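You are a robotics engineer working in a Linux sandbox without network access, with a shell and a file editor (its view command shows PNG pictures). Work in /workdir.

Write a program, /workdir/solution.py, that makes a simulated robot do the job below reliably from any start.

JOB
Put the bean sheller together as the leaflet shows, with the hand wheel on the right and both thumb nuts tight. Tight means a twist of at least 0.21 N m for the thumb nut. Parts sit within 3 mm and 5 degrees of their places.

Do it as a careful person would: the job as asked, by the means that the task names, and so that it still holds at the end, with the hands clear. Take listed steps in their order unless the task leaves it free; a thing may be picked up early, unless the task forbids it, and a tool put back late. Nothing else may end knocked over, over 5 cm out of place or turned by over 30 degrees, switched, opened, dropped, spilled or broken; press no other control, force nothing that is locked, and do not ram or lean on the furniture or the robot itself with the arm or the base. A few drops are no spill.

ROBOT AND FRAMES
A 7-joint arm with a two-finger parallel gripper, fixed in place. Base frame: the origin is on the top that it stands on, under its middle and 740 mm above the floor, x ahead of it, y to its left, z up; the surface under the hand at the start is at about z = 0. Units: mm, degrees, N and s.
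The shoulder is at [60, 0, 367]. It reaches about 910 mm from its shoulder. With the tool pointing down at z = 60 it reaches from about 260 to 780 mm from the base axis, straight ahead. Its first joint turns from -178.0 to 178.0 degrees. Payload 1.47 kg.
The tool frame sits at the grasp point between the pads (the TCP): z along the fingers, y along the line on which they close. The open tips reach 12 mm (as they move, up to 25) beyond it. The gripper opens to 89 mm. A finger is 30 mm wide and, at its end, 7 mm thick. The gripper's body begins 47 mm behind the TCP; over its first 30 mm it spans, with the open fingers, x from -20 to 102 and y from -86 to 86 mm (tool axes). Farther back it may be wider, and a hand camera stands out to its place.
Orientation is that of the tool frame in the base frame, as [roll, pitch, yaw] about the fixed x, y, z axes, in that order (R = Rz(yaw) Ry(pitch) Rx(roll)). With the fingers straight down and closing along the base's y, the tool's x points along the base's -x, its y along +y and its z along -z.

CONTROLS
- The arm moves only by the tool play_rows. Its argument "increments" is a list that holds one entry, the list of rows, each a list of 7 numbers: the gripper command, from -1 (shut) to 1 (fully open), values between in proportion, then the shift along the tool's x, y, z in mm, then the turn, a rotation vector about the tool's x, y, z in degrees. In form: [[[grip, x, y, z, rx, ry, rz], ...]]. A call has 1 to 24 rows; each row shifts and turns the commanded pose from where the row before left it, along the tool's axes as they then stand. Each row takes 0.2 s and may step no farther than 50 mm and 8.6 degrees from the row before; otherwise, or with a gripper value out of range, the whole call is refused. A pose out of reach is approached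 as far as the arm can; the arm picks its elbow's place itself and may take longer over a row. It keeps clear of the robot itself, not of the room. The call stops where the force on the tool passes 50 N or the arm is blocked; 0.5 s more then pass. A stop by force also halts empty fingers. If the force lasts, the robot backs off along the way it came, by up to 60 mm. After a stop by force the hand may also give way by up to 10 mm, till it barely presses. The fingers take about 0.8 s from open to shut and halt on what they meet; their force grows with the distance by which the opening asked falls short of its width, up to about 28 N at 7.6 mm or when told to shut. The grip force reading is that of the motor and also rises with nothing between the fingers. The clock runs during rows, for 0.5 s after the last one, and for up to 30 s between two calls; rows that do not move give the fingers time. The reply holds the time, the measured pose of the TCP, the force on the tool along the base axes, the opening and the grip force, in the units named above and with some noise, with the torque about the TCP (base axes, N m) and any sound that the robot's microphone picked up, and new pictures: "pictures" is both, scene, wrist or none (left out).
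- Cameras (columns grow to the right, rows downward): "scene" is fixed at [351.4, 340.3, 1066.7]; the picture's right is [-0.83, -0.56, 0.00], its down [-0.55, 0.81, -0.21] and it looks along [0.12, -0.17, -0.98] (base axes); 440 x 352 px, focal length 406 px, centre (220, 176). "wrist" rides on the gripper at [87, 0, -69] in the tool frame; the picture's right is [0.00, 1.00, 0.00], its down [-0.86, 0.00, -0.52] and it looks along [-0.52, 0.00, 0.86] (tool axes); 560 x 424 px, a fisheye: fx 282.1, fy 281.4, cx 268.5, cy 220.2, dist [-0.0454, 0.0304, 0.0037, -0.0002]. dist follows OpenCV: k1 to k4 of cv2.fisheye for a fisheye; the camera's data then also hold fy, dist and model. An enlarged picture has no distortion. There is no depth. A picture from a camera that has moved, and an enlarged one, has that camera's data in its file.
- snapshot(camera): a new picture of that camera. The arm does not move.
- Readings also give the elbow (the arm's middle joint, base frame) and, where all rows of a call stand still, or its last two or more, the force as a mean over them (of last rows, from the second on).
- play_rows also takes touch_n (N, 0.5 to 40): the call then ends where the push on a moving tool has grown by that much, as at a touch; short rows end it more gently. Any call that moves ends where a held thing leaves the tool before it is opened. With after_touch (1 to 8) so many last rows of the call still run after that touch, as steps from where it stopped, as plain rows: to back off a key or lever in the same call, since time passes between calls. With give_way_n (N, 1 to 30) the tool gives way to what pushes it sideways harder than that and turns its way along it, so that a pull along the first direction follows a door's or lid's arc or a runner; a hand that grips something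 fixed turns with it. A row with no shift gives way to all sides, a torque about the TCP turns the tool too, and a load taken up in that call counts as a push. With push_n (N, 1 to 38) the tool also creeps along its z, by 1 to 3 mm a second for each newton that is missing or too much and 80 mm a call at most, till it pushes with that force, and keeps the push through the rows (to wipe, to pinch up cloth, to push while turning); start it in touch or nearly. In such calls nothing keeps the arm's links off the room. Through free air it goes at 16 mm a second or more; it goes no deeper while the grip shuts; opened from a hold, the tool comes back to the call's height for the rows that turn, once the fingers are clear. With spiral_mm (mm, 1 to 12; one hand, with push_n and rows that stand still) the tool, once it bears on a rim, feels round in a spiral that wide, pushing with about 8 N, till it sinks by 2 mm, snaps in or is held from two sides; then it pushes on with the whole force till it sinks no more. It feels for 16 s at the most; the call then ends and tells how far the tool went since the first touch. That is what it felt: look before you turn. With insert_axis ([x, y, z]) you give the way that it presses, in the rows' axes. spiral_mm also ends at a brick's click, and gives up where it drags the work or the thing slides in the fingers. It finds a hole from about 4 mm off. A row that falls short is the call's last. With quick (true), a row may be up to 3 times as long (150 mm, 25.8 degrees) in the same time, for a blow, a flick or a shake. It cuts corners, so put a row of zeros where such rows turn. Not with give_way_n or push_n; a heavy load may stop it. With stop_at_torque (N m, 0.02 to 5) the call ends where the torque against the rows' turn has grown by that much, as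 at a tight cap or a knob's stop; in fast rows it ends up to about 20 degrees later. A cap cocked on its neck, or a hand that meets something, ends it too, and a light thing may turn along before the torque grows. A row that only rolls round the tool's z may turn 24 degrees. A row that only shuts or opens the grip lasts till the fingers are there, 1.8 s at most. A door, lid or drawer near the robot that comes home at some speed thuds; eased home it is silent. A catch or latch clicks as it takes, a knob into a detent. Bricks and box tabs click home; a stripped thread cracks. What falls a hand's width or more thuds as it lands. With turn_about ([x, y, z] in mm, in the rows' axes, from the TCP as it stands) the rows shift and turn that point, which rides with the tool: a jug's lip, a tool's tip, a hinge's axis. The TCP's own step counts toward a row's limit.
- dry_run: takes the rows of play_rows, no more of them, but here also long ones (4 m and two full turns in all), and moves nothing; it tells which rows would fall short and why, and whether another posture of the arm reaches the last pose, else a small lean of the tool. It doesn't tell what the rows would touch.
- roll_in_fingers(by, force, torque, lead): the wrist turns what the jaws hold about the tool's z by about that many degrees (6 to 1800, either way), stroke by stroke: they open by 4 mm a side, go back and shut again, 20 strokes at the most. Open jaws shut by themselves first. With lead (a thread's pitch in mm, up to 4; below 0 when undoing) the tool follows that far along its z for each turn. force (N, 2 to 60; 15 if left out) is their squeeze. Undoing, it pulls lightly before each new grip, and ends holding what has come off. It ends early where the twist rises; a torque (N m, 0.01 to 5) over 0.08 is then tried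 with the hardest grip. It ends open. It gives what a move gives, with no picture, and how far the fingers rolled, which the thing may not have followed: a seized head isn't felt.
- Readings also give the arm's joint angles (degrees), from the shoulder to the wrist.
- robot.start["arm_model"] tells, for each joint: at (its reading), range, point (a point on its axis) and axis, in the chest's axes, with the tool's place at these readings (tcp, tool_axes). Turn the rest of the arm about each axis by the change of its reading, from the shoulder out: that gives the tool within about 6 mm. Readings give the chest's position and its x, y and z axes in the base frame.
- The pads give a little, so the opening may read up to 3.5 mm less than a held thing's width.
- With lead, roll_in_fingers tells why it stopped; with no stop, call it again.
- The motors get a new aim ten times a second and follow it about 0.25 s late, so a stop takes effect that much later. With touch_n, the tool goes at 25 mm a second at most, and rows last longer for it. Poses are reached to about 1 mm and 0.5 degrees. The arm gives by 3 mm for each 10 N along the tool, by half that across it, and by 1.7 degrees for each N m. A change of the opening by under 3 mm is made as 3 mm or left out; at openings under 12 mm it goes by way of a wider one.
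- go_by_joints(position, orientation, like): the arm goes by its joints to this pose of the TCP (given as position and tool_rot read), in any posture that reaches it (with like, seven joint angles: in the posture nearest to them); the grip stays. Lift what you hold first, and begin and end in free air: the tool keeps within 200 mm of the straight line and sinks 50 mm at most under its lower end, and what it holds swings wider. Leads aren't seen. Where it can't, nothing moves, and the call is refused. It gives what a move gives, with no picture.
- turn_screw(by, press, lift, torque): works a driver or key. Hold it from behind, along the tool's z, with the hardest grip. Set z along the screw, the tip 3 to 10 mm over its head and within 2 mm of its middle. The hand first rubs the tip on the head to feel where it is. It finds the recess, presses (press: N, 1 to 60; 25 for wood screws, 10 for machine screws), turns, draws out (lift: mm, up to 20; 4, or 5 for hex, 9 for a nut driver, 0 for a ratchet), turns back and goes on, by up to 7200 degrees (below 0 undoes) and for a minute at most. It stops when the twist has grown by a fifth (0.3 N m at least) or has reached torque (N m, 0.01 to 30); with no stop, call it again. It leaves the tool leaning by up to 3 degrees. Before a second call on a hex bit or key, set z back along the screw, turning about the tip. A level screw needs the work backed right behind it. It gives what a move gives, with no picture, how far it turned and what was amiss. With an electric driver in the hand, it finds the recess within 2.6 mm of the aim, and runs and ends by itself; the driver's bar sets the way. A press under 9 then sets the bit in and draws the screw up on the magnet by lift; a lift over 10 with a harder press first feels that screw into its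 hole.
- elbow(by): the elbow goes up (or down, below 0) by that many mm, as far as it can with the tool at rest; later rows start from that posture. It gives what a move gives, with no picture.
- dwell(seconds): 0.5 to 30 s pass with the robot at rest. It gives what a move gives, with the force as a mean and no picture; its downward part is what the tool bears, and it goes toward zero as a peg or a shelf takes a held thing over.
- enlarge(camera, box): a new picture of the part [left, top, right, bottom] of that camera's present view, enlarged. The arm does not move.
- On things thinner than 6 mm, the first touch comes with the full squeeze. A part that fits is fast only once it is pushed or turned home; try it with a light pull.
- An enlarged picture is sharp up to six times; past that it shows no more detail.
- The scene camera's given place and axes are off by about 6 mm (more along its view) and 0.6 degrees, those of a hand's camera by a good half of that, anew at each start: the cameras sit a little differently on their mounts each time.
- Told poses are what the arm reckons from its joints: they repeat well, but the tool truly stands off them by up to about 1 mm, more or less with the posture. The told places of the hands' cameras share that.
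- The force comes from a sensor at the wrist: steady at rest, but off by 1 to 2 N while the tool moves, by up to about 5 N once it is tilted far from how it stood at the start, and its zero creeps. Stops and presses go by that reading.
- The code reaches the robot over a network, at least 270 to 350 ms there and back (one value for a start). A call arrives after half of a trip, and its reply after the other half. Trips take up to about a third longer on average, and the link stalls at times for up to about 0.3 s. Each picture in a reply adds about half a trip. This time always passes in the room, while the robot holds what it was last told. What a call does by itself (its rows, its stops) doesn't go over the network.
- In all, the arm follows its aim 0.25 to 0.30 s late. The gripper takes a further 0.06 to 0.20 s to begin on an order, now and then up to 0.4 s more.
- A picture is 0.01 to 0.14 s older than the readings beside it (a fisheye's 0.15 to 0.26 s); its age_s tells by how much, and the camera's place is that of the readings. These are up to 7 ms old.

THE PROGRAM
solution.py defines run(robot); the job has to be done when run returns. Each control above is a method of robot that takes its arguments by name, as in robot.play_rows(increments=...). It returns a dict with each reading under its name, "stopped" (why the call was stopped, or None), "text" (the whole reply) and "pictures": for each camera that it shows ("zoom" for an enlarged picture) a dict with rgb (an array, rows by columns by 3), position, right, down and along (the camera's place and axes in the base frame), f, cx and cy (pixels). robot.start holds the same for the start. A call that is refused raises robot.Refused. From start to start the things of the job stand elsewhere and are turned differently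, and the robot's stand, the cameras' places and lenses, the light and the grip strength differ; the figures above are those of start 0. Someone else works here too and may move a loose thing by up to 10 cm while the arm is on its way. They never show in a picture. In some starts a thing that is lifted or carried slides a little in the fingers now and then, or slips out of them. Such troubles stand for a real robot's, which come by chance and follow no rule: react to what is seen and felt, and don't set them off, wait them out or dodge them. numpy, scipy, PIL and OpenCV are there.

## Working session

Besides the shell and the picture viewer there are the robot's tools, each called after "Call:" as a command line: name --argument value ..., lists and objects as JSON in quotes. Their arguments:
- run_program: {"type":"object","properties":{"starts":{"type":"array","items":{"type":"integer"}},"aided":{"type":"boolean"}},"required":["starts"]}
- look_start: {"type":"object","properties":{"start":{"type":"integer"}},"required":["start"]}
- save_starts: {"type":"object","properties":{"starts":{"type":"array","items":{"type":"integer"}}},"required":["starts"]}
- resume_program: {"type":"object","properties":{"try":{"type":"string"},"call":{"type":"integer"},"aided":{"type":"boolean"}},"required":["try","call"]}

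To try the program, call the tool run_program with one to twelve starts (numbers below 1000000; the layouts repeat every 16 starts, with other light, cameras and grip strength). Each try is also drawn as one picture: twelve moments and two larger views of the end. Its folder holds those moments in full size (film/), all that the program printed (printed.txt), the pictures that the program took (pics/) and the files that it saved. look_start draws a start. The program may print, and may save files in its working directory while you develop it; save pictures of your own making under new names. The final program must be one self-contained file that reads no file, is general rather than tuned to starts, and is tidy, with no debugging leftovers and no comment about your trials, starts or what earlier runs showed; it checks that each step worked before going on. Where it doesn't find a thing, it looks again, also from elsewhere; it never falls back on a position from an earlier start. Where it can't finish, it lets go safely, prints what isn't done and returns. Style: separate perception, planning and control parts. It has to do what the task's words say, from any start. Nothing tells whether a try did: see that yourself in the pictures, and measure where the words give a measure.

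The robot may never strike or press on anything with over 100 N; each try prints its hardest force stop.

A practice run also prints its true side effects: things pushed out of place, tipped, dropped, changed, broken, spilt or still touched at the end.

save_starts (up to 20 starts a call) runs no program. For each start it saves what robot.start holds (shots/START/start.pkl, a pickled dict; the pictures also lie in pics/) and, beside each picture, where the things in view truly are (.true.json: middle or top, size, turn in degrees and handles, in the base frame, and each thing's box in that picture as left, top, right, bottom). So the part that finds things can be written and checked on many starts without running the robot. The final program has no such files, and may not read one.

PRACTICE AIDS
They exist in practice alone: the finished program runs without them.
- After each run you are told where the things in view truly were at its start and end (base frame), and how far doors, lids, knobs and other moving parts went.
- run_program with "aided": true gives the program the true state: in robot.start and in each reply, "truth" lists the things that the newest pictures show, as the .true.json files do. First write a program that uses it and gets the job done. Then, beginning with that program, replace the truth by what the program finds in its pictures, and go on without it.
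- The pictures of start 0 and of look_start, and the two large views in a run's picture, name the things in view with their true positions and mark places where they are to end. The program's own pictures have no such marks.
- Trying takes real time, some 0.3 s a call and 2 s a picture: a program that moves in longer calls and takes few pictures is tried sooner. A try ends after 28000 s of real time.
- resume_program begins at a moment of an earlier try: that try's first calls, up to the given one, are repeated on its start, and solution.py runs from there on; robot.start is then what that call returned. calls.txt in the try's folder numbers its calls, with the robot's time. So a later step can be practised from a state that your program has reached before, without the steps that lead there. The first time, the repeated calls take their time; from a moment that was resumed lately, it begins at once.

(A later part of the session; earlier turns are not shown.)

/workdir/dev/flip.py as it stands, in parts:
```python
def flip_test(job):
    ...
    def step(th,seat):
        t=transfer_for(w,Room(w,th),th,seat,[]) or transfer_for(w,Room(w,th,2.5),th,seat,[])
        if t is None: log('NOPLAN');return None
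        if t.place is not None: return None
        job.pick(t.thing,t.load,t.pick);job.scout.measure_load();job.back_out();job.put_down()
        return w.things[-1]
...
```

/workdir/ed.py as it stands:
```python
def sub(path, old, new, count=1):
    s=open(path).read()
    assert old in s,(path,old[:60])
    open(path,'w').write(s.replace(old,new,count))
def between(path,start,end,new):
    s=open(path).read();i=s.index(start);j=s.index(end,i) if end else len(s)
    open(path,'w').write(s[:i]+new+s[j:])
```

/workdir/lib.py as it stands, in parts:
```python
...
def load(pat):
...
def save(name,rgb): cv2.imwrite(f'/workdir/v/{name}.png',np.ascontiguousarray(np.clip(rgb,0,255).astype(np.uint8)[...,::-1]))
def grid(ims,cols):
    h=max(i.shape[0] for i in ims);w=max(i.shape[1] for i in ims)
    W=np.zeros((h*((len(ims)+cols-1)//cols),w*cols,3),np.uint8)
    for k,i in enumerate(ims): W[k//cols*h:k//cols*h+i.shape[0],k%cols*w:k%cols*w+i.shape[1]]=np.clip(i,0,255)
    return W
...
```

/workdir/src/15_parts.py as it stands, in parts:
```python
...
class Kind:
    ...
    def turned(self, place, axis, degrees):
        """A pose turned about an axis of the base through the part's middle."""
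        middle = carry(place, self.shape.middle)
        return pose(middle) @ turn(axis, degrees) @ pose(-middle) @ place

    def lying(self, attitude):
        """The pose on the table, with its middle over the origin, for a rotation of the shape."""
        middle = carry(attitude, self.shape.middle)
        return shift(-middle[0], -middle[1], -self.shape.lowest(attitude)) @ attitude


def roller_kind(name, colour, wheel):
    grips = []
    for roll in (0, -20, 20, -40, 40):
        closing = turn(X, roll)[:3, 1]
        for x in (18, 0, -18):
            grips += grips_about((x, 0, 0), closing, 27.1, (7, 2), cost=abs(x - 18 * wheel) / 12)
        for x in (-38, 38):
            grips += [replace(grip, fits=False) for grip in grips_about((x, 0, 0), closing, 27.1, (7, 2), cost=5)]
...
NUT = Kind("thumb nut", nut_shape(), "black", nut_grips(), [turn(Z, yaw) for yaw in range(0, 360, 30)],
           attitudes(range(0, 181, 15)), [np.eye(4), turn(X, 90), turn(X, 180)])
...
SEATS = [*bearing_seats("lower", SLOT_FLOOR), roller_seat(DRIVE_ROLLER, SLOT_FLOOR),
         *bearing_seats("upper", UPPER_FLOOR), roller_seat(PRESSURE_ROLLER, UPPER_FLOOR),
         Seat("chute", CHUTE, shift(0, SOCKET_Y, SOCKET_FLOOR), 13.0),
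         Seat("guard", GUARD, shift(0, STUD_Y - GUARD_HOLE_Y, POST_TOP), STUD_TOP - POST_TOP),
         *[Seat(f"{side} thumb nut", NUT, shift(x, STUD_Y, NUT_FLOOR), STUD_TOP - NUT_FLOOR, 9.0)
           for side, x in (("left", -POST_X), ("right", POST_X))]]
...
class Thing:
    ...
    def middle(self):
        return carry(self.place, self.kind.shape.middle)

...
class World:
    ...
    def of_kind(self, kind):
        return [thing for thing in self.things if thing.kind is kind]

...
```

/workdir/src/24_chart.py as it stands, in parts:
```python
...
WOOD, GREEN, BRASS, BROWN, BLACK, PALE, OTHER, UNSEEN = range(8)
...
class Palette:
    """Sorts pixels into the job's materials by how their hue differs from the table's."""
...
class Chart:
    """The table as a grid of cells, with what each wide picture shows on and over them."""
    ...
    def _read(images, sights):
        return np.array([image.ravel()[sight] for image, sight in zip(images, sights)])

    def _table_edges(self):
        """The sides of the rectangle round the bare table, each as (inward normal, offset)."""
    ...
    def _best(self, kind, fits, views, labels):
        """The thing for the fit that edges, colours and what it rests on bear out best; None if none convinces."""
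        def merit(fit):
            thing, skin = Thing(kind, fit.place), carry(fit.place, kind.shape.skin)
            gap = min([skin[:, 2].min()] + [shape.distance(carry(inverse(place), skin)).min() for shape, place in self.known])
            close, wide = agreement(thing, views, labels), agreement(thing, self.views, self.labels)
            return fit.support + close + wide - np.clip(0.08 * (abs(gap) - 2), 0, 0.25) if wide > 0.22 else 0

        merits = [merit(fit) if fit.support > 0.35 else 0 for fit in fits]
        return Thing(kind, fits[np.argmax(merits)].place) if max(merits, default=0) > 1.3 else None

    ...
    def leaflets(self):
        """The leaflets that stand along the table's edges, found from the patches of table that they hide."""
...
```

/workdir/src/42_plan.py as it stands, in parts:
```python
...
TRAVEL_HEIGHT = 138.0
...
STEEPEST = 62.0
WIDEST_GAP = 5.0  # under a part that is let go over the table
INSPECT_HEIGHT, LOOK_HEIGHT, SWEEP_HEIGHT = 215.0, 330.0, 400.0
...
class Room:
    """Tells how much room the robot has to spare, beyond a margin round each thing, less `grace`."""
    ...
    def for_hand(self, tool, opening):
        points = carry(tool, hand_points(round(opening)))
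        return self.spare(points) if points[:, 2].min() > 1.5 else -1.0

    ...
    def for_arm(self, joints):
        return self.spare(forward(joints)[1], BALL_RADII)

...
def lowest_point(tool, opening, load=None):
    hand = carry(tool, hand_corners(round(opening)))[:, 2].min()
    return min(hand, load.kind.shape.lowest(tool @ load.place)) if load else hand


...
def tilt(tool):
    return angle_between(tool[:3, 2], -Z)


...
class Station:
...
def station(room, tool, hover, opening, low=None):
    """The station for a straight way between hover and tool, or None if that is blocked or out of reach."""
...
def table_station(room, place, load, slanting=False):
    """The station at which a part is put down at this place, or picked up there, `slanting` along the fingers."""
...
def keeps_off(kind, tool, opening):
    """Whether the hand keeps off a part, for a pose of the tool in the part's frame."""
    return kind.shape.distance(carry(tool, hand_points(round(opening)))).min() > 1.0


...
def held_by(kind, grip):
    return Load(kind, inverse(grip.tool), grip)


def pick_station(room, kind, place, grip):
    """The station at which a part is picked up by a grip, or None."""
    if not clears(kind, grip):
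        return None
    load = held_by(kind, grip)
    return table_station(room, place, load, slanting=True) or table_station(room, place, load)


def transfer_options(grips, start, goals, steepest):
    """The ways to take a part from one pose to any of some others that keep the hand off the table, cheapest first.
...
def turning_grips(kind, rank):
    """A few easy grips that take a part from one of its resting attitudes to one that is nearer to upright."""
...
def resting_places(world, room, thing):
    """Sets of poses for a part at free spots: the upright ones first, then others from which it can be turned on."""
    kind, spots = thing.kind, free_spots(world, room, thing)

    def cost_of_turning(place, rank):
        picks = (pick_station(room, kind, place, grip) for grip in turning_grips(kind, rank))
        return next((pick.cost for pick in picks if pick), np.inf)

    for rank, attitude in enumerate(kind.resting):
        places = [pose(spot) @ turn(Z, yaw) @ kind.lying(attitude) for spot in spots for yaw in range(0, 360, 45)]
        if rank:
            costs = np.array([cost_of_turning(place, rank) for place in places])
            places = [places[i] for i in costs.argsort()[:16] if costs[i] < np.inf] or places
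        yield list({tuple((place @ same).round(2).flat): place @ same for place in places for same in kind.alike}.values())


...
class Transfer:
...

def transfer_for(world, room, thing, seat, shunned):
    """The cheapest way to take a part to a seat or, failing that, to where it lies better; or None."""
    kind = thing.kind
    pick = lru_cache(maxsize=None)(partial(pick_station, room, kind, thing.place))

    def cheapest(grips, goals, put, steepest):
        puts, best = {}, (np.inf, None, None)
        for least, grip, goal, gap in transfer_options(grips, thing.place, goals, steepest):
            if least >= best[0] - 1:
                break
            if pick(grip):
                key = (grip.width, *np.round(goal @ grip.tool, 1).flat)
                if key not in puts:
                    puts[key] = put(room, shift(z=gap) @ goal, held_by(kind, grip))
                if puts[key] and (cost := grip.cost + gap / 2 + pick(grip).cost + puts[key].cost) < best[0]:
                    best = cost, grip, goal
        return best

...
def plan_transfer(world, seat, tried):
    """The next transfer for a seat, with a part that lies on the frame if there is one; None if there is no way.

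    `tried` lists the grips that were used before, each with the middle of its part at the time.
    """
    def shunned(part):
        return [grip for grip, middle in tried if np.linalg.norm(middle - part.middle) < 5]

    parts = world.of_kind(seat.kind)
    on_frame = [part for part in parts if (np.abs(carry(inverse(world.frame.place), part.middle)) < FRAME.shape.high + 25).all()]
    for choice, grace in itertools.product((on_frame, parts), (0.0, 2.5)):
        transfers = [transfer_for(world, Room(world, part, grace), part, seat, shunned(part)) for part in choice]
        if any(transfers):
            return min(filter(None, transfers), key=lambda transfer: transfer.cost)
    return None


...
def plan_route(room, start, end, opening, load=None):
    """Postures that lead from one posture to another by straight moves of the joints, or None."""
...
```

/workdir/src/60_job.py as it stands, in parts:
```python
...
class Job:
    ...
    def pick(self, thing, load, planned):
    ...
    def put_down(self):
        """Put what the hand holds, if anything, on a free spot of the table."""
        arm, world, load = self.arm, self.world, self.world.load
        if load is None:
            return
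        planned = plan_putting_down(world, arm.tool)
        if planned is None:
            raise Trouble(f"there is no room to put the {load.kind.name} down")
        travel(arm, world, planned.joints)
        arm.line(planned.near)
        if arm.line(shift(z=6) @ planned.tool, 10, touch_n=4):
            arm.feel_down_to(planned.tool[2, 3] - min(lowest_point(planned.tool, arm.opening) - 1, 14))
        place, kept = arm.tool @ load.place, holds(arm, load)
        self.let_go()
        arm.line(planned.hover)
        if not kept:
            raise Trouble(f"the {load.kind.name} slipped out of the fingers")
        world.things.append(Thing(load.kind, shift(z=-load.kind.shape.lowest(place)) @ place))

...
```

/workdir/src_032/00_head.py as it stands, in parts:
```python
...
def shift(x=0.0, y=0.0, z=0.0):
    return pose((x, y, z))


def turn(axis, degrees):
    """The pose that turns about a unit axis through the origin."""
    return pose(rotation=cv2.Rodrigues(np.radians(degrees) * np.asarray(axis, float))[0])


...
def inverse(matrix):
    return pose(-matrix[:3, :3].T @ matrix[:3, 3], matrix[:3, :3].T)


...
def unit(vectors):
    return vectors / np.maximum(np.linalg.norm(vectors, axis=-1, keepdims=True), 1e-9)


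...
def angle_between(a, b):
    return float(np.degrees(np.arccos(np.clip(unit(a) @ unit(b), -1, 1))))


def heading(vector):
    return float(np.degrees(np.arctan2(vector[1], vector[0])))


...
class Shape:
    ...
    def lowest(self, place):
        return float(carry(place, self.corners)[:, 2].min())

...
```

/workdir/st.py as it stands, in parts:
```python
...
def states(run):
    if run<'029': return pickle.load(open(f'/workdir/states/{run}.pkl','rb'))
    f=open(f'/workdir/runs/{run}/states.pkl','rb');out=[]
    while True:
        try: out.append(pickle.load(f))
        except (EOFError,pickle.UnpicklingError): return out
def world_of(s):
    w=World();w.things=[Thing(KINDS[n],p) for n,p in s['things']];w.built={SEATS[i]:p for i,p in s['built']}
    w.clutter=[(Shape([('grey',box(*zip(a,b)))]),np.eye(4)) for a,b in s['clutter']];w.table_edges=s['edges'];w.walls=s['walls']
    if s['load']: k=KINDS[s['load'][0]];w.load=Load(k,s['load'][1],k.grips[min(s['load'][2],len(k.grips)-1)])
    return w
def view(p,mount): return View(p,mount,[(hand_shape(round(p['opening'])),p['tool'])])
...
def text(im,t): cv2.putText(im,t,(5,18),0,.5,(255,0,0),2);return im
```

View /workdir/v/e1a.png

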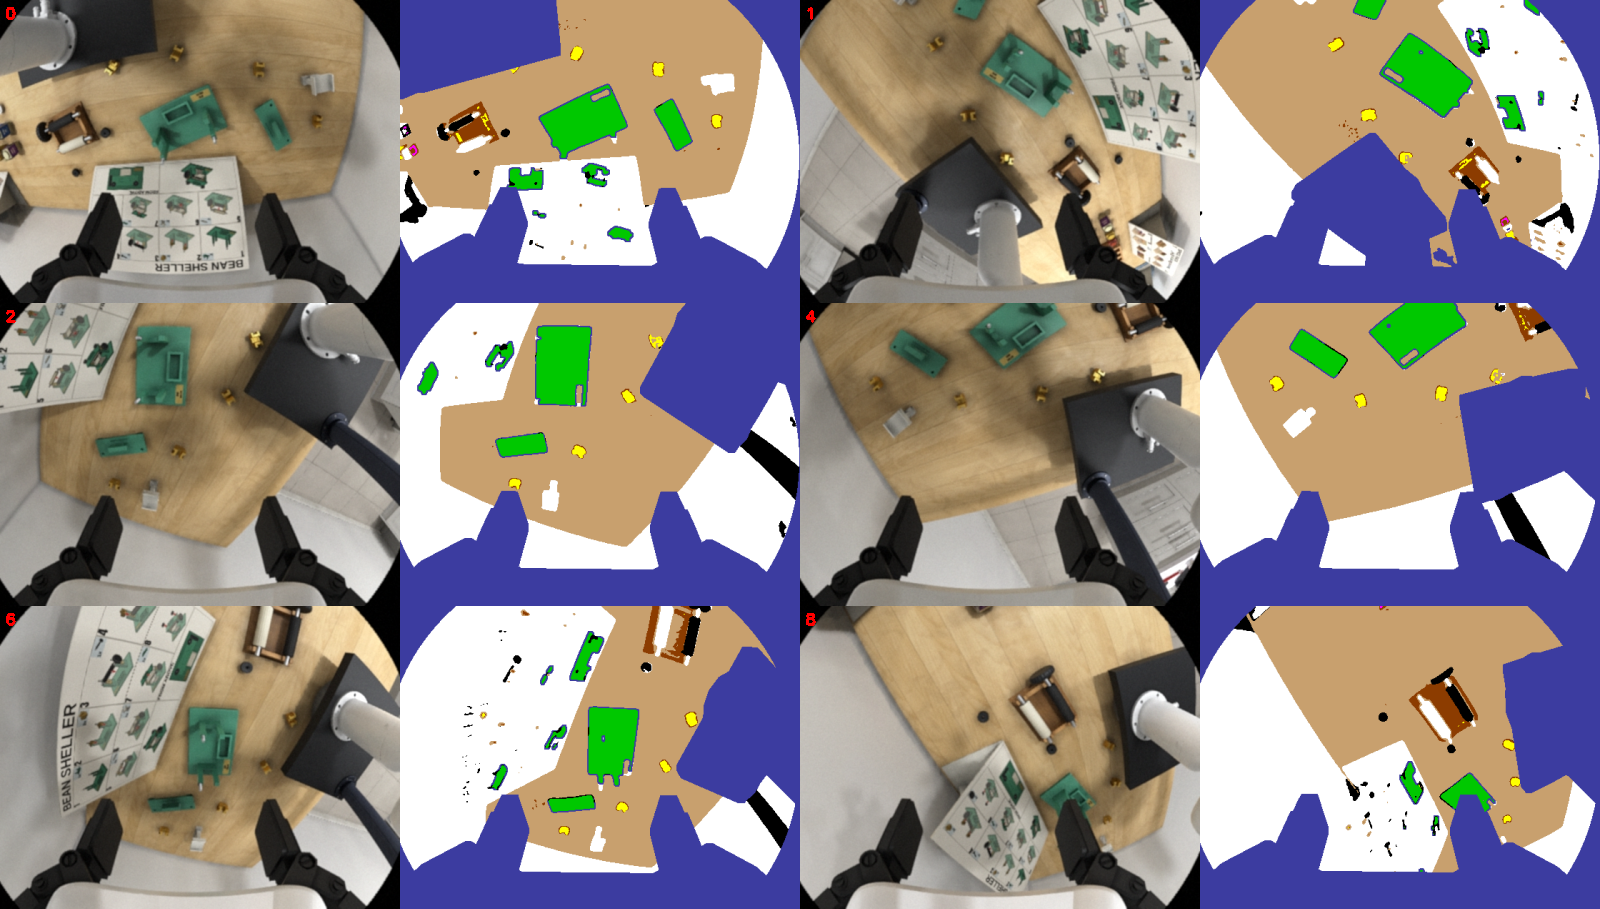

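View /workdir/v/e1.png

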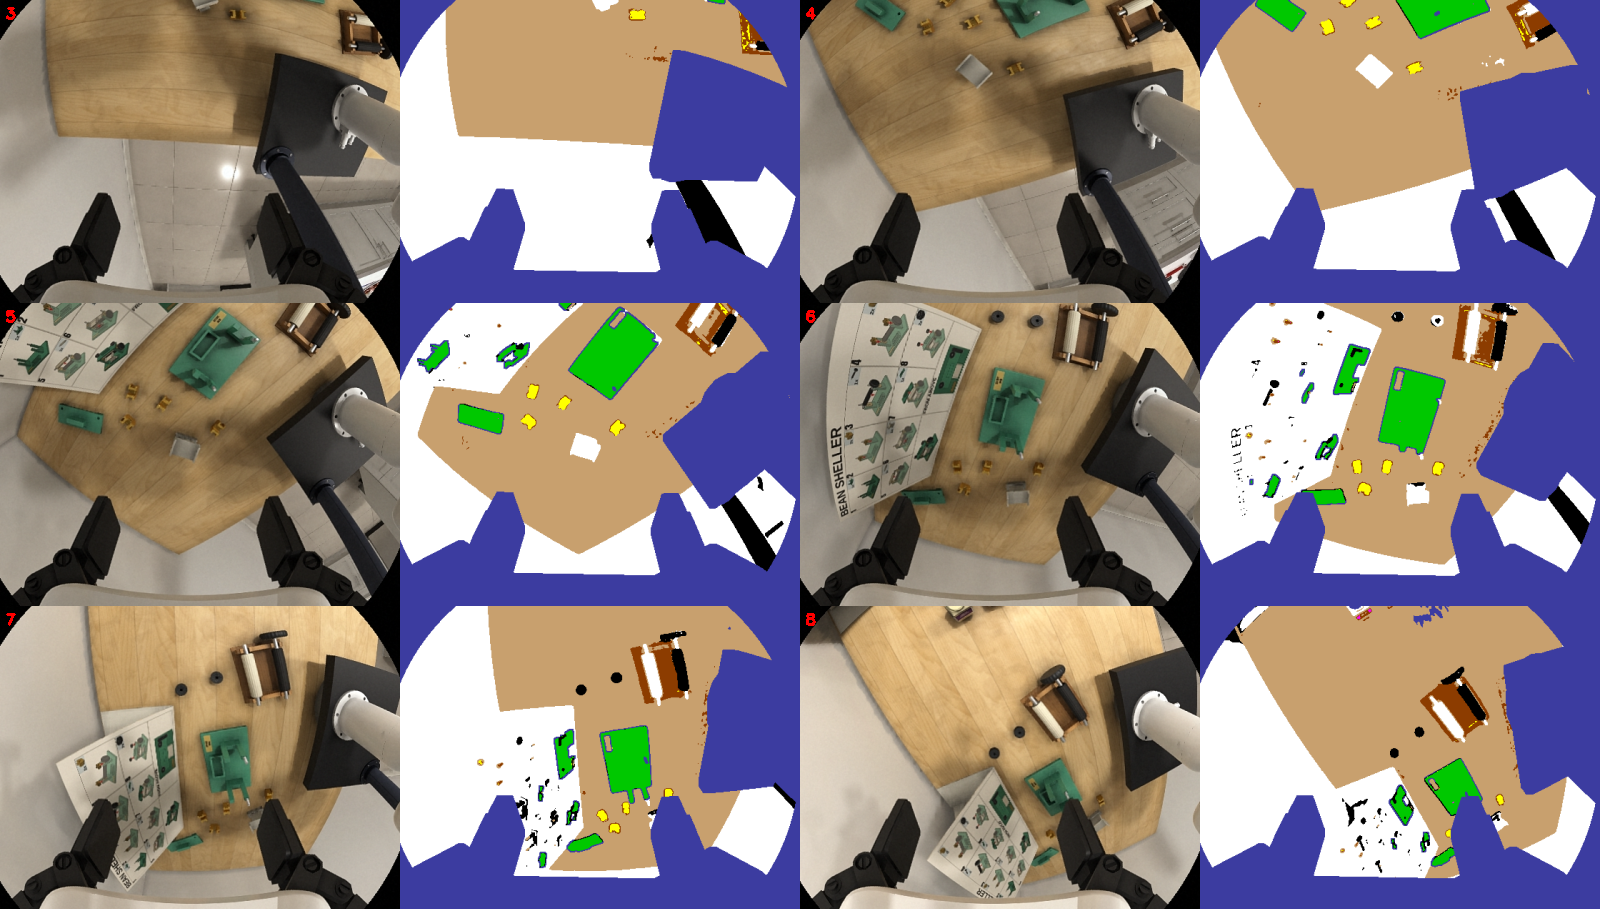

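```bash
cd /workdir && cat > w1.py <<'EOF'
# charts of the surveys: bare votes and edges
from st import *
def surveys(run):
    S=load(run);out=[]
    for s in states(run):
        if s[0]!='survey': continue
        idx=[i for i in range(s[2]['pics'],s[3]['pics']) if S[i]['tag']=='look' and S[i].get('model')=='fisheye']
        pal=Palette.__new__(Palette);pal.table=s[4]
        if idx: out.append(([view(S[i],s[3]['mount']) for i in idx],pal,s))
    return out
def picture(ch):
    seen=ch._read(ch.labels,ch.sights);wood=(seen==WOOD).sum(0);other=((seen!=WOOD)&(seen!=UNSEEN)).sum(0)
    im=np.zeros(wood.shape+(3,),np.uint8);im[...,0]=np.where(wood>0,np.clip(110+wood*25,0,255),0);im[...,1]=np.clip(wood*25,0,255);im[...,2]=np.clip(other*30,0,255)
    for n,o in ch.edges: im[np.abs(ch.cells@n-o)<2.5]=(0,255,0)
    return im
if __name__=='__main__':
    ims=[]
    for a in sys.argv[1:]:
        run,k=a.split(':');views,pal,s=surveys(run)[int(k)];ch=Chart(views,pal);print(a,len(views),[(round(heading(n)),round(o)) for n,o in ch.edges],[round(heading(n)) for n,o in ch.walls]);ims.append(text(picture(ch),a))
    save('pv',grid(ims,4))
EOF
python3 w1.py 033_start193:0 033_start193:1 033_start193:2 033_start193:3 033_start191:0 033_start190:0 032_start184:0 030_start173:0
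```

```text
033_start193:0 12 [(0, -170), (90, -1003), (-180, -805), (-90, -782)] [-180, -90]
033_start193:1 9 [(0, -170), (90, -1003), (-180, -649), (-90, -783)] [-180, -90]
033_start193:2 9 [(0, -170), (90, -1003), (-180, -805), (-90, -785)] [-180, -90]
033_start193:3 9 [(0, -170), (90, -1003), (-180, -653), (-90, -785)] [-180, -90]
033_start191:0 12 [(0, -122), (90, -1003), (-180, -832), (-90, -782)] [-180, -90]
033_start190:0 12 [(0, -124), (90, -1000), (180, -728), (-90, -836)] [180, -90]
032_start184:0 12 [(0, -122), (90, -1003), (-180, -825), (-90, -786)] [-180, -90]Traceback (most recent call last):
  File "/workdir/w1.py", line 19, in <module>
    run,k=a.split(':');views,pal,s=surveys(run)[int(k)];ch=Chart(views,pal);print(a,len(views),[(round(heading(n)),round(o)) for n,o in ch.edges],[round(heading(n)) for n,o in ch.walls]);ims.append(text(picture(ch),a))
                                   ~~~~~~~^^^^^
  File "/workdir/w1.py", line 5, in surveys
    for s in states(run):
             ~~~~~~^^^^^
  File "/workdir/st.py", line 5, in states
    f=open(f'/workdir/runs/{run}/states.pkl','rb');out=[]
FileNotFoundError: [Errno 2] No such file or directory: '/workdir/runs/030_start173/states.pkl'
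```

View /workdir/v/pv.png

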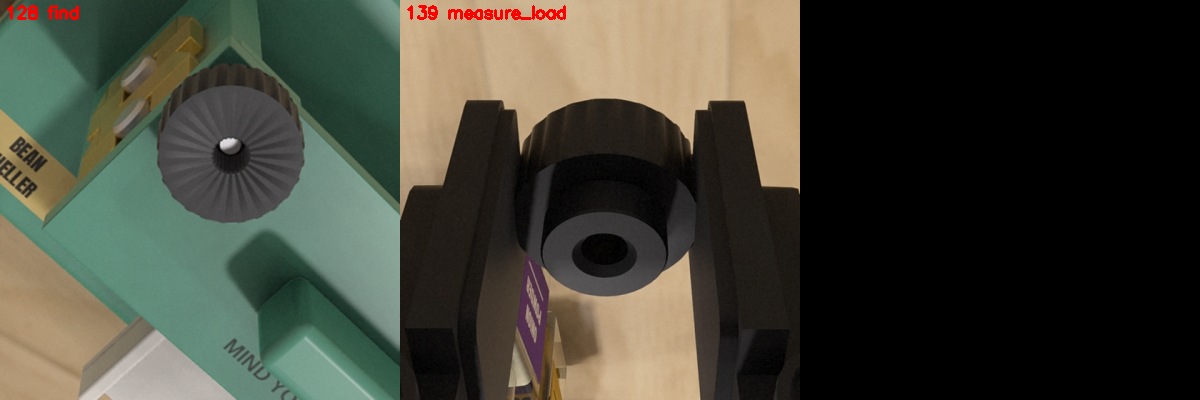

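```bash
cd /workdir && python3 w1.py 033_start193:0 033_start193:1 033_start193:2 033_start193:6 033_start191:0 033_start190:0 032_start184:0 032_start188:0 >/dev/null
```

```text
(no output)
```

View /workdir/v/pv.png

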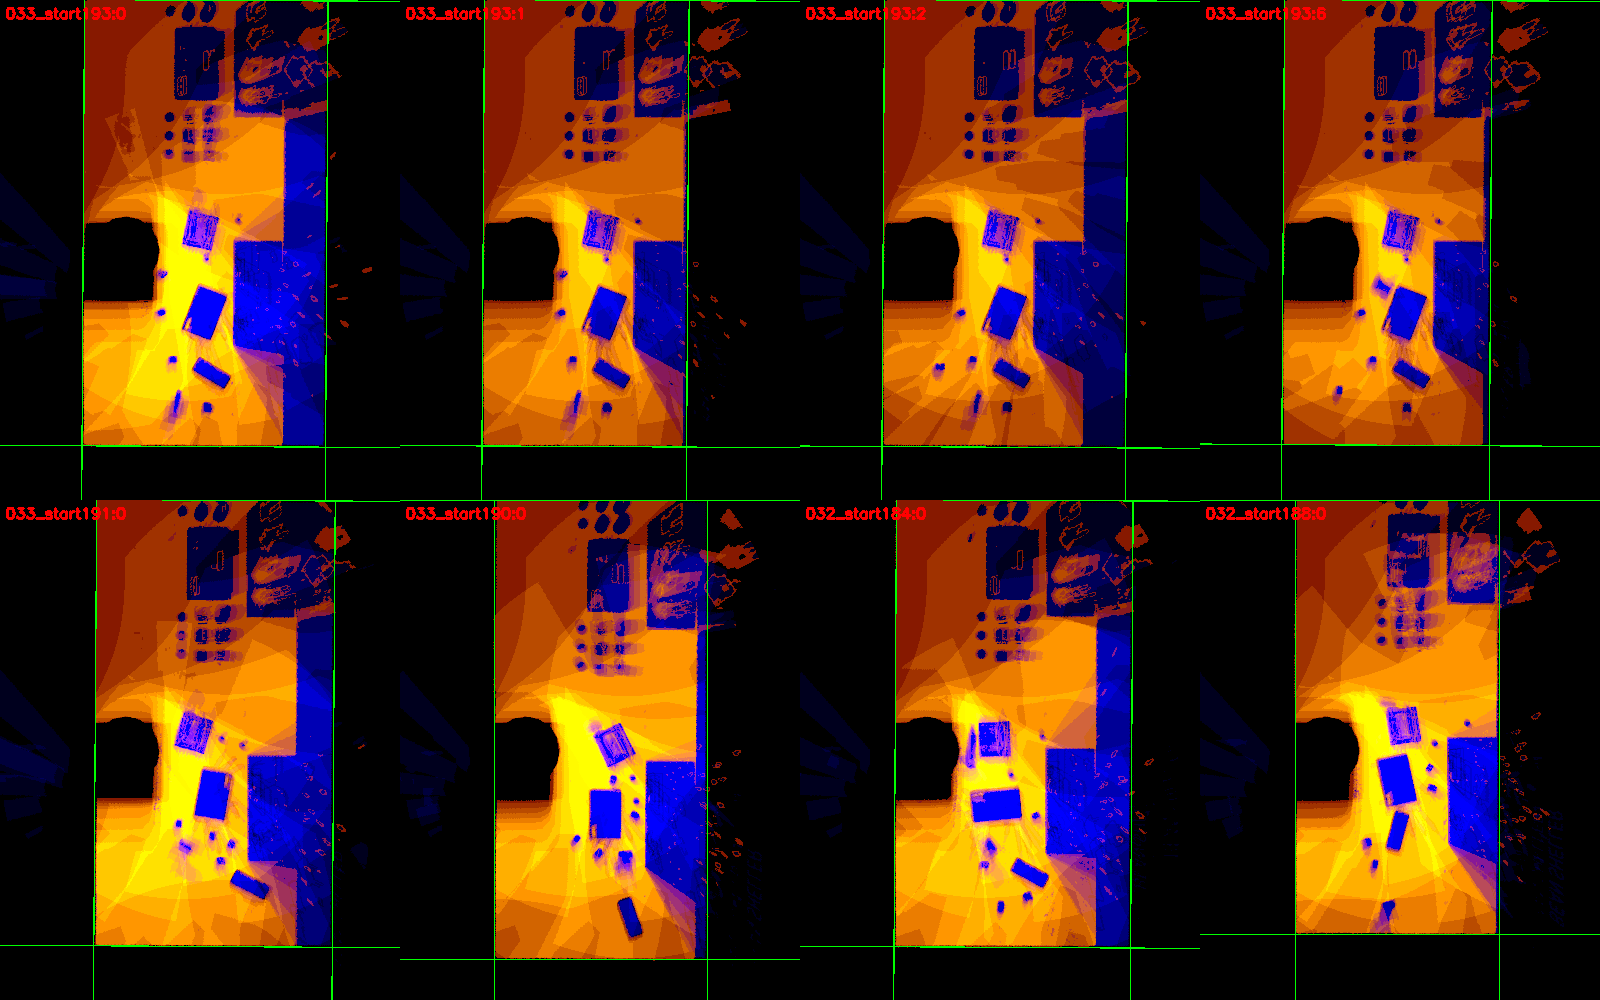

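```bash
cd /workdir && python3 - <<'EOF'
from ed import *
between('src/24_chart.py','    def _table_edges','    def claim','''    def _table_edges(self):
        """The sides of the rectangle round the wide stretches of bare table, each as (inward normal, offset)."""
        disc = cv2.getStructuringElement(cv2.MORPH_ELLIPSE, (17, 17))
        _, patches, sizes, _ = cv2.connectedComponentsWithStats(cv2.morphologyEx(self.bare.astype(np.uint8), cv2.MORPH_OPEN, disc))
        areas = sizes[1:, cv2.CC_STAT_AREA]
        points = self.cells[np.isin(patches, 1 + np.flatnonzero(areas > 0.15 * areas.max()))]
        angle = cv2.minAreaRect(points[:, :2].astype(np.float32))[2]
        normals = [turn(Z, angle + quarter)[:3, 0] for quarter in (0, 90, 180, 270)]
        return [(normal, np.sort(points @ normal)[40]) for normal in normals]

''')
EOF
cat > w2.py <<'EOF'
from w1 import *
import os
for d in sorted(glob.glob('runs/03[1-9]*'),key=lambda d:int(d.split('start')[1])%16)[int(sys.argv[1])::2]:
    run=os.path.basename(d)
    if not os.path.exists(d+'/states.pkl'): continue
    for k,(views,pal,s) in enumerate(surveys(run)[:3]):
        for vs in ([views[:3],views] if k==0 else [views]):
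            ch=Chart(vs,pal);L=ch.leaflets()
            print(run,'L%d'%(int(run.split('start')[1])%16),k,len(vs),[(round(heading(n),1),round(o)) for n,o in ch.walls],[l.middle[:2].round() for l in L],flush=True)
EOF
(timeout 570 python3 w2.py 0 > v/a.txt 2>&1 & timeout 570 python3 w2.py 1 > v/b.txt 2>&1; wait); cat v/a.txt v/b.txt | sed 's/array//g; s/\.\b//g; s/  */ /g' | sort -k2,2V -s
```

```text
031_start176 L0 0 3 [(1352, -685), (-1348, -1028)] []
031_start176 L0 0 12 [(1352, -685), (-1348, -1029)] [([704., -76.])]
031_start176 L0 1 9 [(1356, -681), (-1344, -1027)] [([704., -76.])]
033_start192 L0 0 3 [(1355, -685), (-1345, -1024)] []
033_start192 L0 0 12 [(1354, -685), (-1346, -1029)] [([705., -79.])]
033_start192 L0 1 9 [(1353, -683), (-1347, -1030)] [([706., -79.])]
033_start192 L0 2 9 [(1353, -684), (-1347, -1030)] [([706., -78.])]
031_start177 L1 0 3 [(1800, -628), (-900, -780)] [([529., 168.])]
031_start177 L1 0 12 [(-1798, -632), (-898, -783)] [([527., 170.])]
031_start177 L1 1 23 [(1800, -632), (-900, -780)] [([526., 169.])]
031_start177 L1 2 9 [(1800, -632), (-900, -780)] [([527., 171.])]
033_start193 L1 0 3 [(-1796, -632), (-896, -777)] [([528., 202.])]
033_start193 L1 0 12 [(1800, -636), (-900, -780)] [([526., 169.])]
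033_start193 L1 1 9 [(-1797, -634), (-897, -781)] [([526., 170.])]
033_start193 L1 2 9 [(-1797, -633), (-897, -780)] [([526., 170.]), ([ 529., -740.])]
031_start178 L2 0 3 [(1797, -677), (-903, -678)] [([568., 132.])]
031_start178 L2 0 12 [(1800, -680), (-900, -676)] [([567., 133.])]
031_start179 L3 0 3 [(1800, -680), (-900, -432)] [([ 576., -200.])]
031_start179 L3 0 10 [(1800, -684), (-900, -436)] [([ 575., -151.])]
031_start179 L3 1 7 [(1800, -680), (-900, -436)] [([ 575., -151.])]
031_start180 L4 0 3 [(1352, -679), (-1348, -1032)] [([ 712., -110.])]
031_start180 L4 0 12 [(1350, -684), (-1350, -1032)] [([724., -98.])]
031_start180 L4 1 9 [(1350, -682), (-1350, -1032)] [([725., -98.])]
031_start180 L4 2 9 [(1352, -682), (-1348, -1031)] [([725., -98.])]
031_start181 L5 0 3 [(1350, -682), (-1350, -829)] [([ 547., -267.])]
031_start181 L5 0 12 [(1351, -682), (-1349, -831)] [([ 600., -215.])]
031_start181 L5 1 9 [(1348, -680), (-1352, -833)] [([ 601., -216.])]
031_start181 L5 2 9 [(1350, -679), (-1350, -832)] [([ 601., -216.])]
032_start182 L6 0 3 [(1800, -684), (-900, -432)] [([ 567., -176.])]
032_start182 L6 0 10 [(1797, -691), (-903, -435)] [([ 566., -176.])]
032_start183 L7 0 3 [(1395, -638)] [([656., -90.]), ([ -8., -754.])]
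032_start183 L7 0 12 [(1352, -633), (-1348, -977)] [([657., -90.]), ([ -10., -756.])]
032_start183 L7 1 9 [(1350, -631), (-1350, -979)] [([657., -90.])]
032_start184 L8 0 3 [(1800, -680), (-900, -780)] [([576., 212.])]
032_start184 L8 0 12 [(1800, -684), (-900, -784)] [([575., 201.])]
032_start184 L8 1 9 [(-1797, -684), (-897, -783)] [([576., 201.])]
032_start185 L9 0 3 [(1350, -682), (-1350, -727)] [([ 551., -265.])]
032_start185 L9 0 12 [(1348, -683), (-1352, -731)] [([ 512., -302.])]
032_start185 L9 1 9 [(1348, -680), (-1352, -728)] [([ 513., -303.])]
032_start186 L10 0 3 [(1398, -640)] [([659., -77.])]
032_start186 L10 0 12 [(1352, -633), (-1348, -980)] [([659., -77.])]
032_start187 L11 0 3 [(1353, -680), (-1347, -730)] [([ 531., -291.])]
032_start187 L11 0 12 [(1351, -681), (-1349, -732)] [([ 531., -292.])]
032_start187 L11 1 9 [(1350, -682), (-1350, -730)] [([ 531., -292.])]
032_start188 L12 0 3 [(1800, -684), (-900, -732)] [([584., 155.])]
032_start188 L12 0 12 [(-1794, -686), (-894, -729)] [([583., 156.])]
032_start188 L12 1 9 [(1800, -684), (-900, -732)] [([584., 157.])]
032_start188 L12 2 9 [(1800, -684), (-900, -732)] [([584., 157.])]
032_start189 L13 0 3 [(1800, -684), (-900, -732)] [([592., 165.])]
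032_start189 L13 0 12 [(1800, -688), (-900, -736)] [([586., 167.])]
033_start190 L14 0 3 [(1800, -684), (-900, -832)] [([575., 250.])]
033_start190 L14 0 12 [(1800, -684), (-900, -832)] [([577., 256.])]
033_start190 L14 1 9 [(-1796, -682), (-896, -831)] [([576., 252.])]
033_start190 L14 2 9 [(-1796, -682), (-896, -831)] [([576., 252.])]
033_start191 L15 0 3 [(1800, -684), (-900, -776)] [([588., 260.])]
033_start191 L15 0 12 [(-1798, -686), (-898, -780)] [([582., 228.])]
033_start191 L15 1 8 [(-1796, -681), (-896, -777)] [([582., 228.])]
033_start191 L15 2 9 [(1800, -684), (-900, -780)] [([582., 228.])]
```

```bash
cd /workdir && cat > p7.py <<'EOF'
from st import *
S=[s for s in states('033_start192') if s[0]=='survey']
s=[s for s in S if s[3]['call']==267][0][3];w=world_of(s)
th=[t for t in w.of_kind(NUT) if t.place[2,2]<.9][0]
t=transfer_for(w,Room(w,th),th,SEATS[-1],[]);print(t.pick.joints.round(),tilt(t.pick.tool),t.pick.spare,t.pick.hover[:3,3],t.pick.cost)
room=Room(w);print(s['joints'].round(),s['opening'])
for o in (35,60,88): print(o,room.for_hand(t.pick.hover,o),lowest_point(t.pick.hover,o),room.for_arm(t.pick.joints),plan_route(room,s['joints'],t.pick.joints,o) is not None)
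print([ (sh.low.round(),sh.high.round()) for sh,_ in w.clutter if np.linalg.norm(sh.middle[:2]-t.pick.hover[:2,3])<150])
print('--- 190')
import st as M
S=[s for s in states('033_start190') if s[0]=='put_down']
for x in S[1:5]:
    w=world_of(x[3]);th=w.things[-1];print(x[3]['call'],th.kind.name,th.middle.round(),th.place[2,:3].round(3),heading(th.place[:3,2]))
real=NUT.resting;NUT.resting=real[::-1]
gs=turning_grips(NUT,1);print(len(gs))
room=Room(w,th)
for g in gs: print(round(tilt(th.place@g.tool)),lowest_point(th.place@g.tool,g.opening).round(1),pick_station(room,NUT,th.place,g) is not None)
EOF
python3 p7.py
```

```text
[ 90.  71. -72. 146.  20.  41.  99.] 60.0275751022709 18.144494654313135 [ 393.59 -137.46  166.71] 14.480899053018003
[ -48.    3.   -4.  113.    0.   64. -120.] 34.8
35 25.0 139.871162129785 25.0 False
60 25.0 141.23936653095876 25.0 False
88 25.0 145.13314192846343 25.0 False
[]
--- 190
98 chute [403. 408.  37.] [-0.  0.  1.] 107.54333028177135
132 thumb nut [ 95. 399.  14.] [-0.  1.  0.] 90.10953988245727
152 thumb nut [ 60. 460.  14.] [-0.  1. -0.] 90.18454844374119
172 thumb nut [ 60. 460.  14.] [-0.  1.  0.] 90.20459419327518
3
52 2.0 True
37 4.9 True
60 6.0 False
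```

```bash
cd /workdir && cat >> p7.py <<'EOF'
goals=next(resting_places(w,room,th));print(len(goals))
n=0
for least,grip,goal,gap in transfer_options(NUT.grips,th.place,goals,59):
    if pick_station(room,NUT,th.place,grip):
        L=held_by(NUT,grip);G=shift(z=gap)@goal;tool=G@grip.tool
        hover=shift(z=max(TRAVEL_HEIGHT - lowest_point(tool, grip.width, L), 40))@tool
        st=station(room,tool,hover,grip.opening)
        print(round(least,1),round(tilt(tool)),gap.round(1),goal[:2,3].round(),st is not None,[keeps_off(NUT,inverse(G)@step,grip.opening) for step in between(tool,hover)[:5]],table_station(room,G,L) is not None);n+=1
        if n>8: break
t=transfer_for(w,room,th,SEATS[-1],[]);print(tilt(t.pick.tool))
EOF
python3 p7.py | tail -11; grep -hE " pick \[" runs/03[012]*/log.txt | grep -E "cost ([3-9]|[0-9][0-9])\." | cut -c1-150
```

```text
--- 190
98 chute [403. 408.  37.] [-0.  0.  1.] 107.54333028177135
132 thumb nut [ 95. 399.  14.] [-0.  1.  0.] 90.10953988245727
152 thumb nut [ 60. 460.  14.] [-0.  1. -0.] 90.18454844374119
172 thumb nut [ 60. 460.  14.] [-0.  1.  0.] 90.20459419327518
3
52 2.0 True
37 4.9 True
60 6.0 False
144
0.07947008873344266
#149 p33   pick [695. 325.  14.] tilt 30 cost 4.8 w 19.1 18.7 [ 49.  56. -11.  62. -24.  64. 101.]
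#262 p49   pick [878. 163.  16.] tilt 45 cost 6.1 w 13.9 13.9 [  48.   44.  -38.  109.  -23.   -8. -124.]
#417 p75   pick [154.  93.  13.] lean 0 tilt 60 cost 11.5 spare 1 w 19.1 18.7 [ -56.   35.   32.  114.    1.   92. -158.]
#255 p46   pick [ 126. -179.   22.] lean 8 tilt 29 cost 4.4 spare 2 w 27.1 26.9 [-81.  -2.   9. 146.   5.  64.  50.]
#631 p112   pick [879. 163.  16.] lean 0 tilt 45 cost 6.2 spare 12 w 13.9 14.0 [  47.   44.  -38.  109.  -23.   -8. -124.]
#280 p55   pick [191. -12.  23.] lean 8 tilt 22 cost 4.4 spare 2 w 27.1 26.8 [ -14.  -23.    5.  165.    5.   60. -109.]
```

```bash
cd /workdir && python3 - <<'EOF'
from ed import *
sub('src/15_parts.py','''        return shift(-middle[0], -middle[1], -self.shape.lowest(attitude)) @ attitude
''','''        return shift(-middle[0], -middle[1], -self.shape.lowest(attitude)) @ attitude

    def settled(self, place, degrees, gap):
        """The pose of rest on the table that is within so many degrees and mm of a pose; else that pose itself."""
        ups = [place[:3, :3] @ (attitude @ same)[2, :3] for attitude in self.resting for same in self.alike]
        up = max(ups, key=lambda up: up[2])
        level = self.turned(place, unit(np.cross(up, Z)), angle_between(up, Z))
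        near = angle_between(up, Z) < degrees and self.shape.lowest(level) < gap
        return shift(z=-self.shape.lowest(level)) @ level if near else place
''')
sub('src/24_chart.py','''        return Thing(kind, fits[np.argmax(merits)].place) if max(merits, default=0) > 1.3 else None''',
'''        if max(merits, default=0) < 1.3:
            return None
        return Thing(kind, kind.settled(fits[np.argmax(merits)].place, 5, 4))''')
sub('src/60_job.py',"Thing(load.kind, shift(z=-load.kind.shape.lowest(place)) @ place)","Thing(load.kind, load.kind.settled(place, 20, 30))")
sub('src/42_plan.py','''            costs = np.array([cost_of_turning(place, rank) for place in places])
            places = [places[i] for i in costs.argsort()[:16] if costs[i] < np.inf] or places
''','''            costs = [cost_of_turning(place, rank) for place in places]
            places = [place for place, cost in zip(places, costs) if cost <= max(min(costs), EASY - 1)]
''')
sub('src/42_plan.py','WIDEST_GAP = 5.0','EASY = 9.0  # the cost up to which a pick is taken without first moving the part to a better spot\nWIDEST_GAP = 5.0')
sub('src/42_plan.py','''def transfer_for(world, room, thing, seat, shunned):''','''def transfer_for(world, room, thing, seat, shunned, dearest_pick):''')
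sub('src/42_plan.py','''            if pick(grip):
                key''','''            if pick(grip) and pick(grip).cost < dearest_pick:
                key''')
sub('src/42_plan.py','''    for choice, grace in itertools.product((on_frame, parts), (0.0, 2.5)):
        transfers = [transfer_for(world, Room(world, part, grace), part, seat, shunned(part)) for part in choice]''',
'''    for choice, (grace, dearest_pick) in itertools.product((on_frame, parts), ((0, EASY), (0, np.inf), (2.5, np.inf))):
        transfers = [transfer_for(world, Room(world, part, grace), part, seat, shunned(part), dearest_pick) for part in choice]''')
sub('dev/flip.py',"transfer_for(w,Room(w,th),th,seat,[]) or transfer_for(w,Room(w,th,2.5),th,seat,[])","transfer_for(w,Room(w,th),th,seat,[],EASY) or transfer_for(w,Room(w,th,2.5),th,seat,[],99)")
EOF
(timeout 570 python3 p4.py "thumb nut,bearing" 1 > v/a.txt 2>&1 & (timeout 300 python3 p4.py "chute" 1; timeout 270 python3 p1.py 032_start18{2,3,4,5,6,7,9} 031_start1{76,77,78,79,80,81}) > v/c.txt 2>&1; wait); cat v/a.txt v/c.txt
```

```text
thumb nut lean 90 pick t0 w27.9 put t0 gap2 drop0 -> lean 90 | pick t37 w27.9 put t52 gap2 drop0 -> lean 0 | fit t0 38s
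thumb nut lean 90 pick t52 w27.9 put t38 gap2 drop0 -> lean 0 | fit t0 6s
thumb nut lean 90 pick t37 w27.9 put t52 gap4 drop2 -> lean 0 | fit t0 9s
thumb nut lean 180 pick t60 w27.9 put t30 gap2 drop0 -> lean 90 | pick t38 w27.9 put t52 gap2 drop0 -> lean 0 | fit t0 17s
thumb nut lean 180 pick t60 w27.9 put t30 gap2 drop0 -> lean 90 | pick t38 w27.9 put t52 gap2 drop0 -> lean 0 | fit t0 15s
thumb nut lean 180 pick t60 w27.9 put t30 gap2 drop0 -> lean 90 | pick t37 w27.9 put t52 gap2 drop0 -> lean 0 | fit t0 17s
bearing lean 68 pick t16 w19.1 put t52 gap2 drop0 -> lean 0 | fit t10 11s
bearing lean 68 pick t23 w19.1 put t45 gap2 drop0 -> lean 0 | fit t10 2s
bearing lean 68 pick t38 w19.1 put t30 gap2 drop0 -> lean 0 | fit t10 9s
bearing lean 90 pick t52 w28 put t43 gap4 drop0 -> lean 68 | fit t48 5s
bearing lean 90 pick t45 w34.2 put t45 gap2 drop0 -> lean 0 | fit t0 1s
bearing lean 90 pick t38 w34.2 put t52 gap2 drop0 -> lean 0 | fit t0 7s
bearing lean 180 pick t60 w34.2 put t30 gap2 drop0 -> lean 90 | pick t0 w28 put t0 gap2 drop0 -> lean 90 | pick t45 w34.2 put t45 gap2 drop0 -> lean 0 | fit t0 32s
bearing lean 180 pick t38 w34.2 put t52 gap2 drop0 -> lean 90 | pick t45 w34.2 put t45 gap2 drop0 -> lean 0 | fit t0 16s
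bearing lean 180 pick t0 w19.1 put t0 gap2 drop0 -> lean 180 | pick t38 w34.2 put t52 gap2 drop0 -> lean 90 | pick t45 w34.2 put t45 gap2 drop0 -> lean 0 | fit t0 29s
chute lean 79 fit t34 0s
chute lean 79 fit t34 1s
chute lean 79 pick t27 w60.2 put t52 gap2 drop0 -> lean 0 | fit t10 30s
chute lean 88 pick t43 w44.2 put t45 gap2 drop0 -> lean 0 | fit t0 2s
chute lean 88 pick t43 w44.2 put t45 gap2 drop0 -> lean 0 | fit t0 14s
chute lean 88 pick t43 w44.2 put t45 gap2 drop0 -> lean 0 | fit t0 13s
chute lean 180 pick t45 w44.2 put t47 gap2 drop0 -> lean 88 | pick t43 w44.2 put t45 gap2 drop0 -> lean 0 | fit t0 13s
chute lean 180 pick t53 w56 put t48 gap2 drop0 -> lean 79 | fit t34 11s
chute lean 180 pick t45 w44.2 put t47 gap2 drop0 -> lean 88 | pick t43 w44.2 put t45 gap2 drop0 -> lean 0 | fit t0 17s
032_start182 right upper bearing 1.3s [] (np.float64(22.4), 'stage', 8, 34.2, np.float64(11.5))
032_start183 guard 0.7s [] (np.float64(10.6), 'fit', 45, 13.9, np.float64(12.0))
032_start184 pressure roller 5.3s [] None
031_start176 right thumb nut 0.7s [] (np.float64(22.3), 'stage', 8, 27.9, np.float64(12.3))
031_start177 left lower bearing 16.4s [] (np.float64(1.4), 'fit', 0, 19.1, 25.0)
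031_start177 right lower bearing 14.9s [] (np.float64(1.3), 'fit', 0, 19.1, 25.0)
031_start177 left upper bearing 15.0s [] (np.float64(21.9), 'stage', 8, 34.2, np.float64(13.0))
031_start177 left upper bearing 13.3s [] (np.float64(1.9), 'fit', 0, 19.1, 25.0)
031_start177 right upper bearing 22.0s [] (np.float64(37.1), 'stage', 52, 19.1, np.float64(4.5))
031_start177 right upper bearing 9.8s ['170@[473. -96.  15.]'] (np.float64(22.5), 'stage', 2, 19.1, 25.0)
031_start177 right upper bearing 7.2s ['180@[475. -54.  14.]'] (np.float64(21.9), 'stage', 0, 34.2, 25.0)
031_start177 right upper bearing 7.3s ['180@[475. -53.  14.]'] (np.float64(21.5), 'stage', 0, 19.1, 25.0)
031_start180 left thumb nut 34.9s ['44@[-29. 138.  10.]'] (np.float64(3.3), 'fit', 0, 27.9, np.float64(3.7))
031_start180 right thumb nut 32.0s ['44@[-29. 139.  10.]'] (np.float64(26.6), 'stage', 22, 27.9, np.float64(8.5))
031_start181 drive roller 2.0s [] (np.float64(11.0), 'fit', 29, 27.1, np.float64(2.6))
031_start181 drive roller 0.0s ['22@[240. 129.  22.]'] (np.float64(0.7), 'fit', 8, 27.1, 25.0)
031_start181 drive roller 0.4s ['18@[343.  82.  19.]'] (np.float64(1.6), 'fit', 5, 27.1, 25.0)
031_start181 left thumb nut 1.2s [] (np.float64(8.8), 'fit', 0, 27.9, np.float64(14.9))
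```

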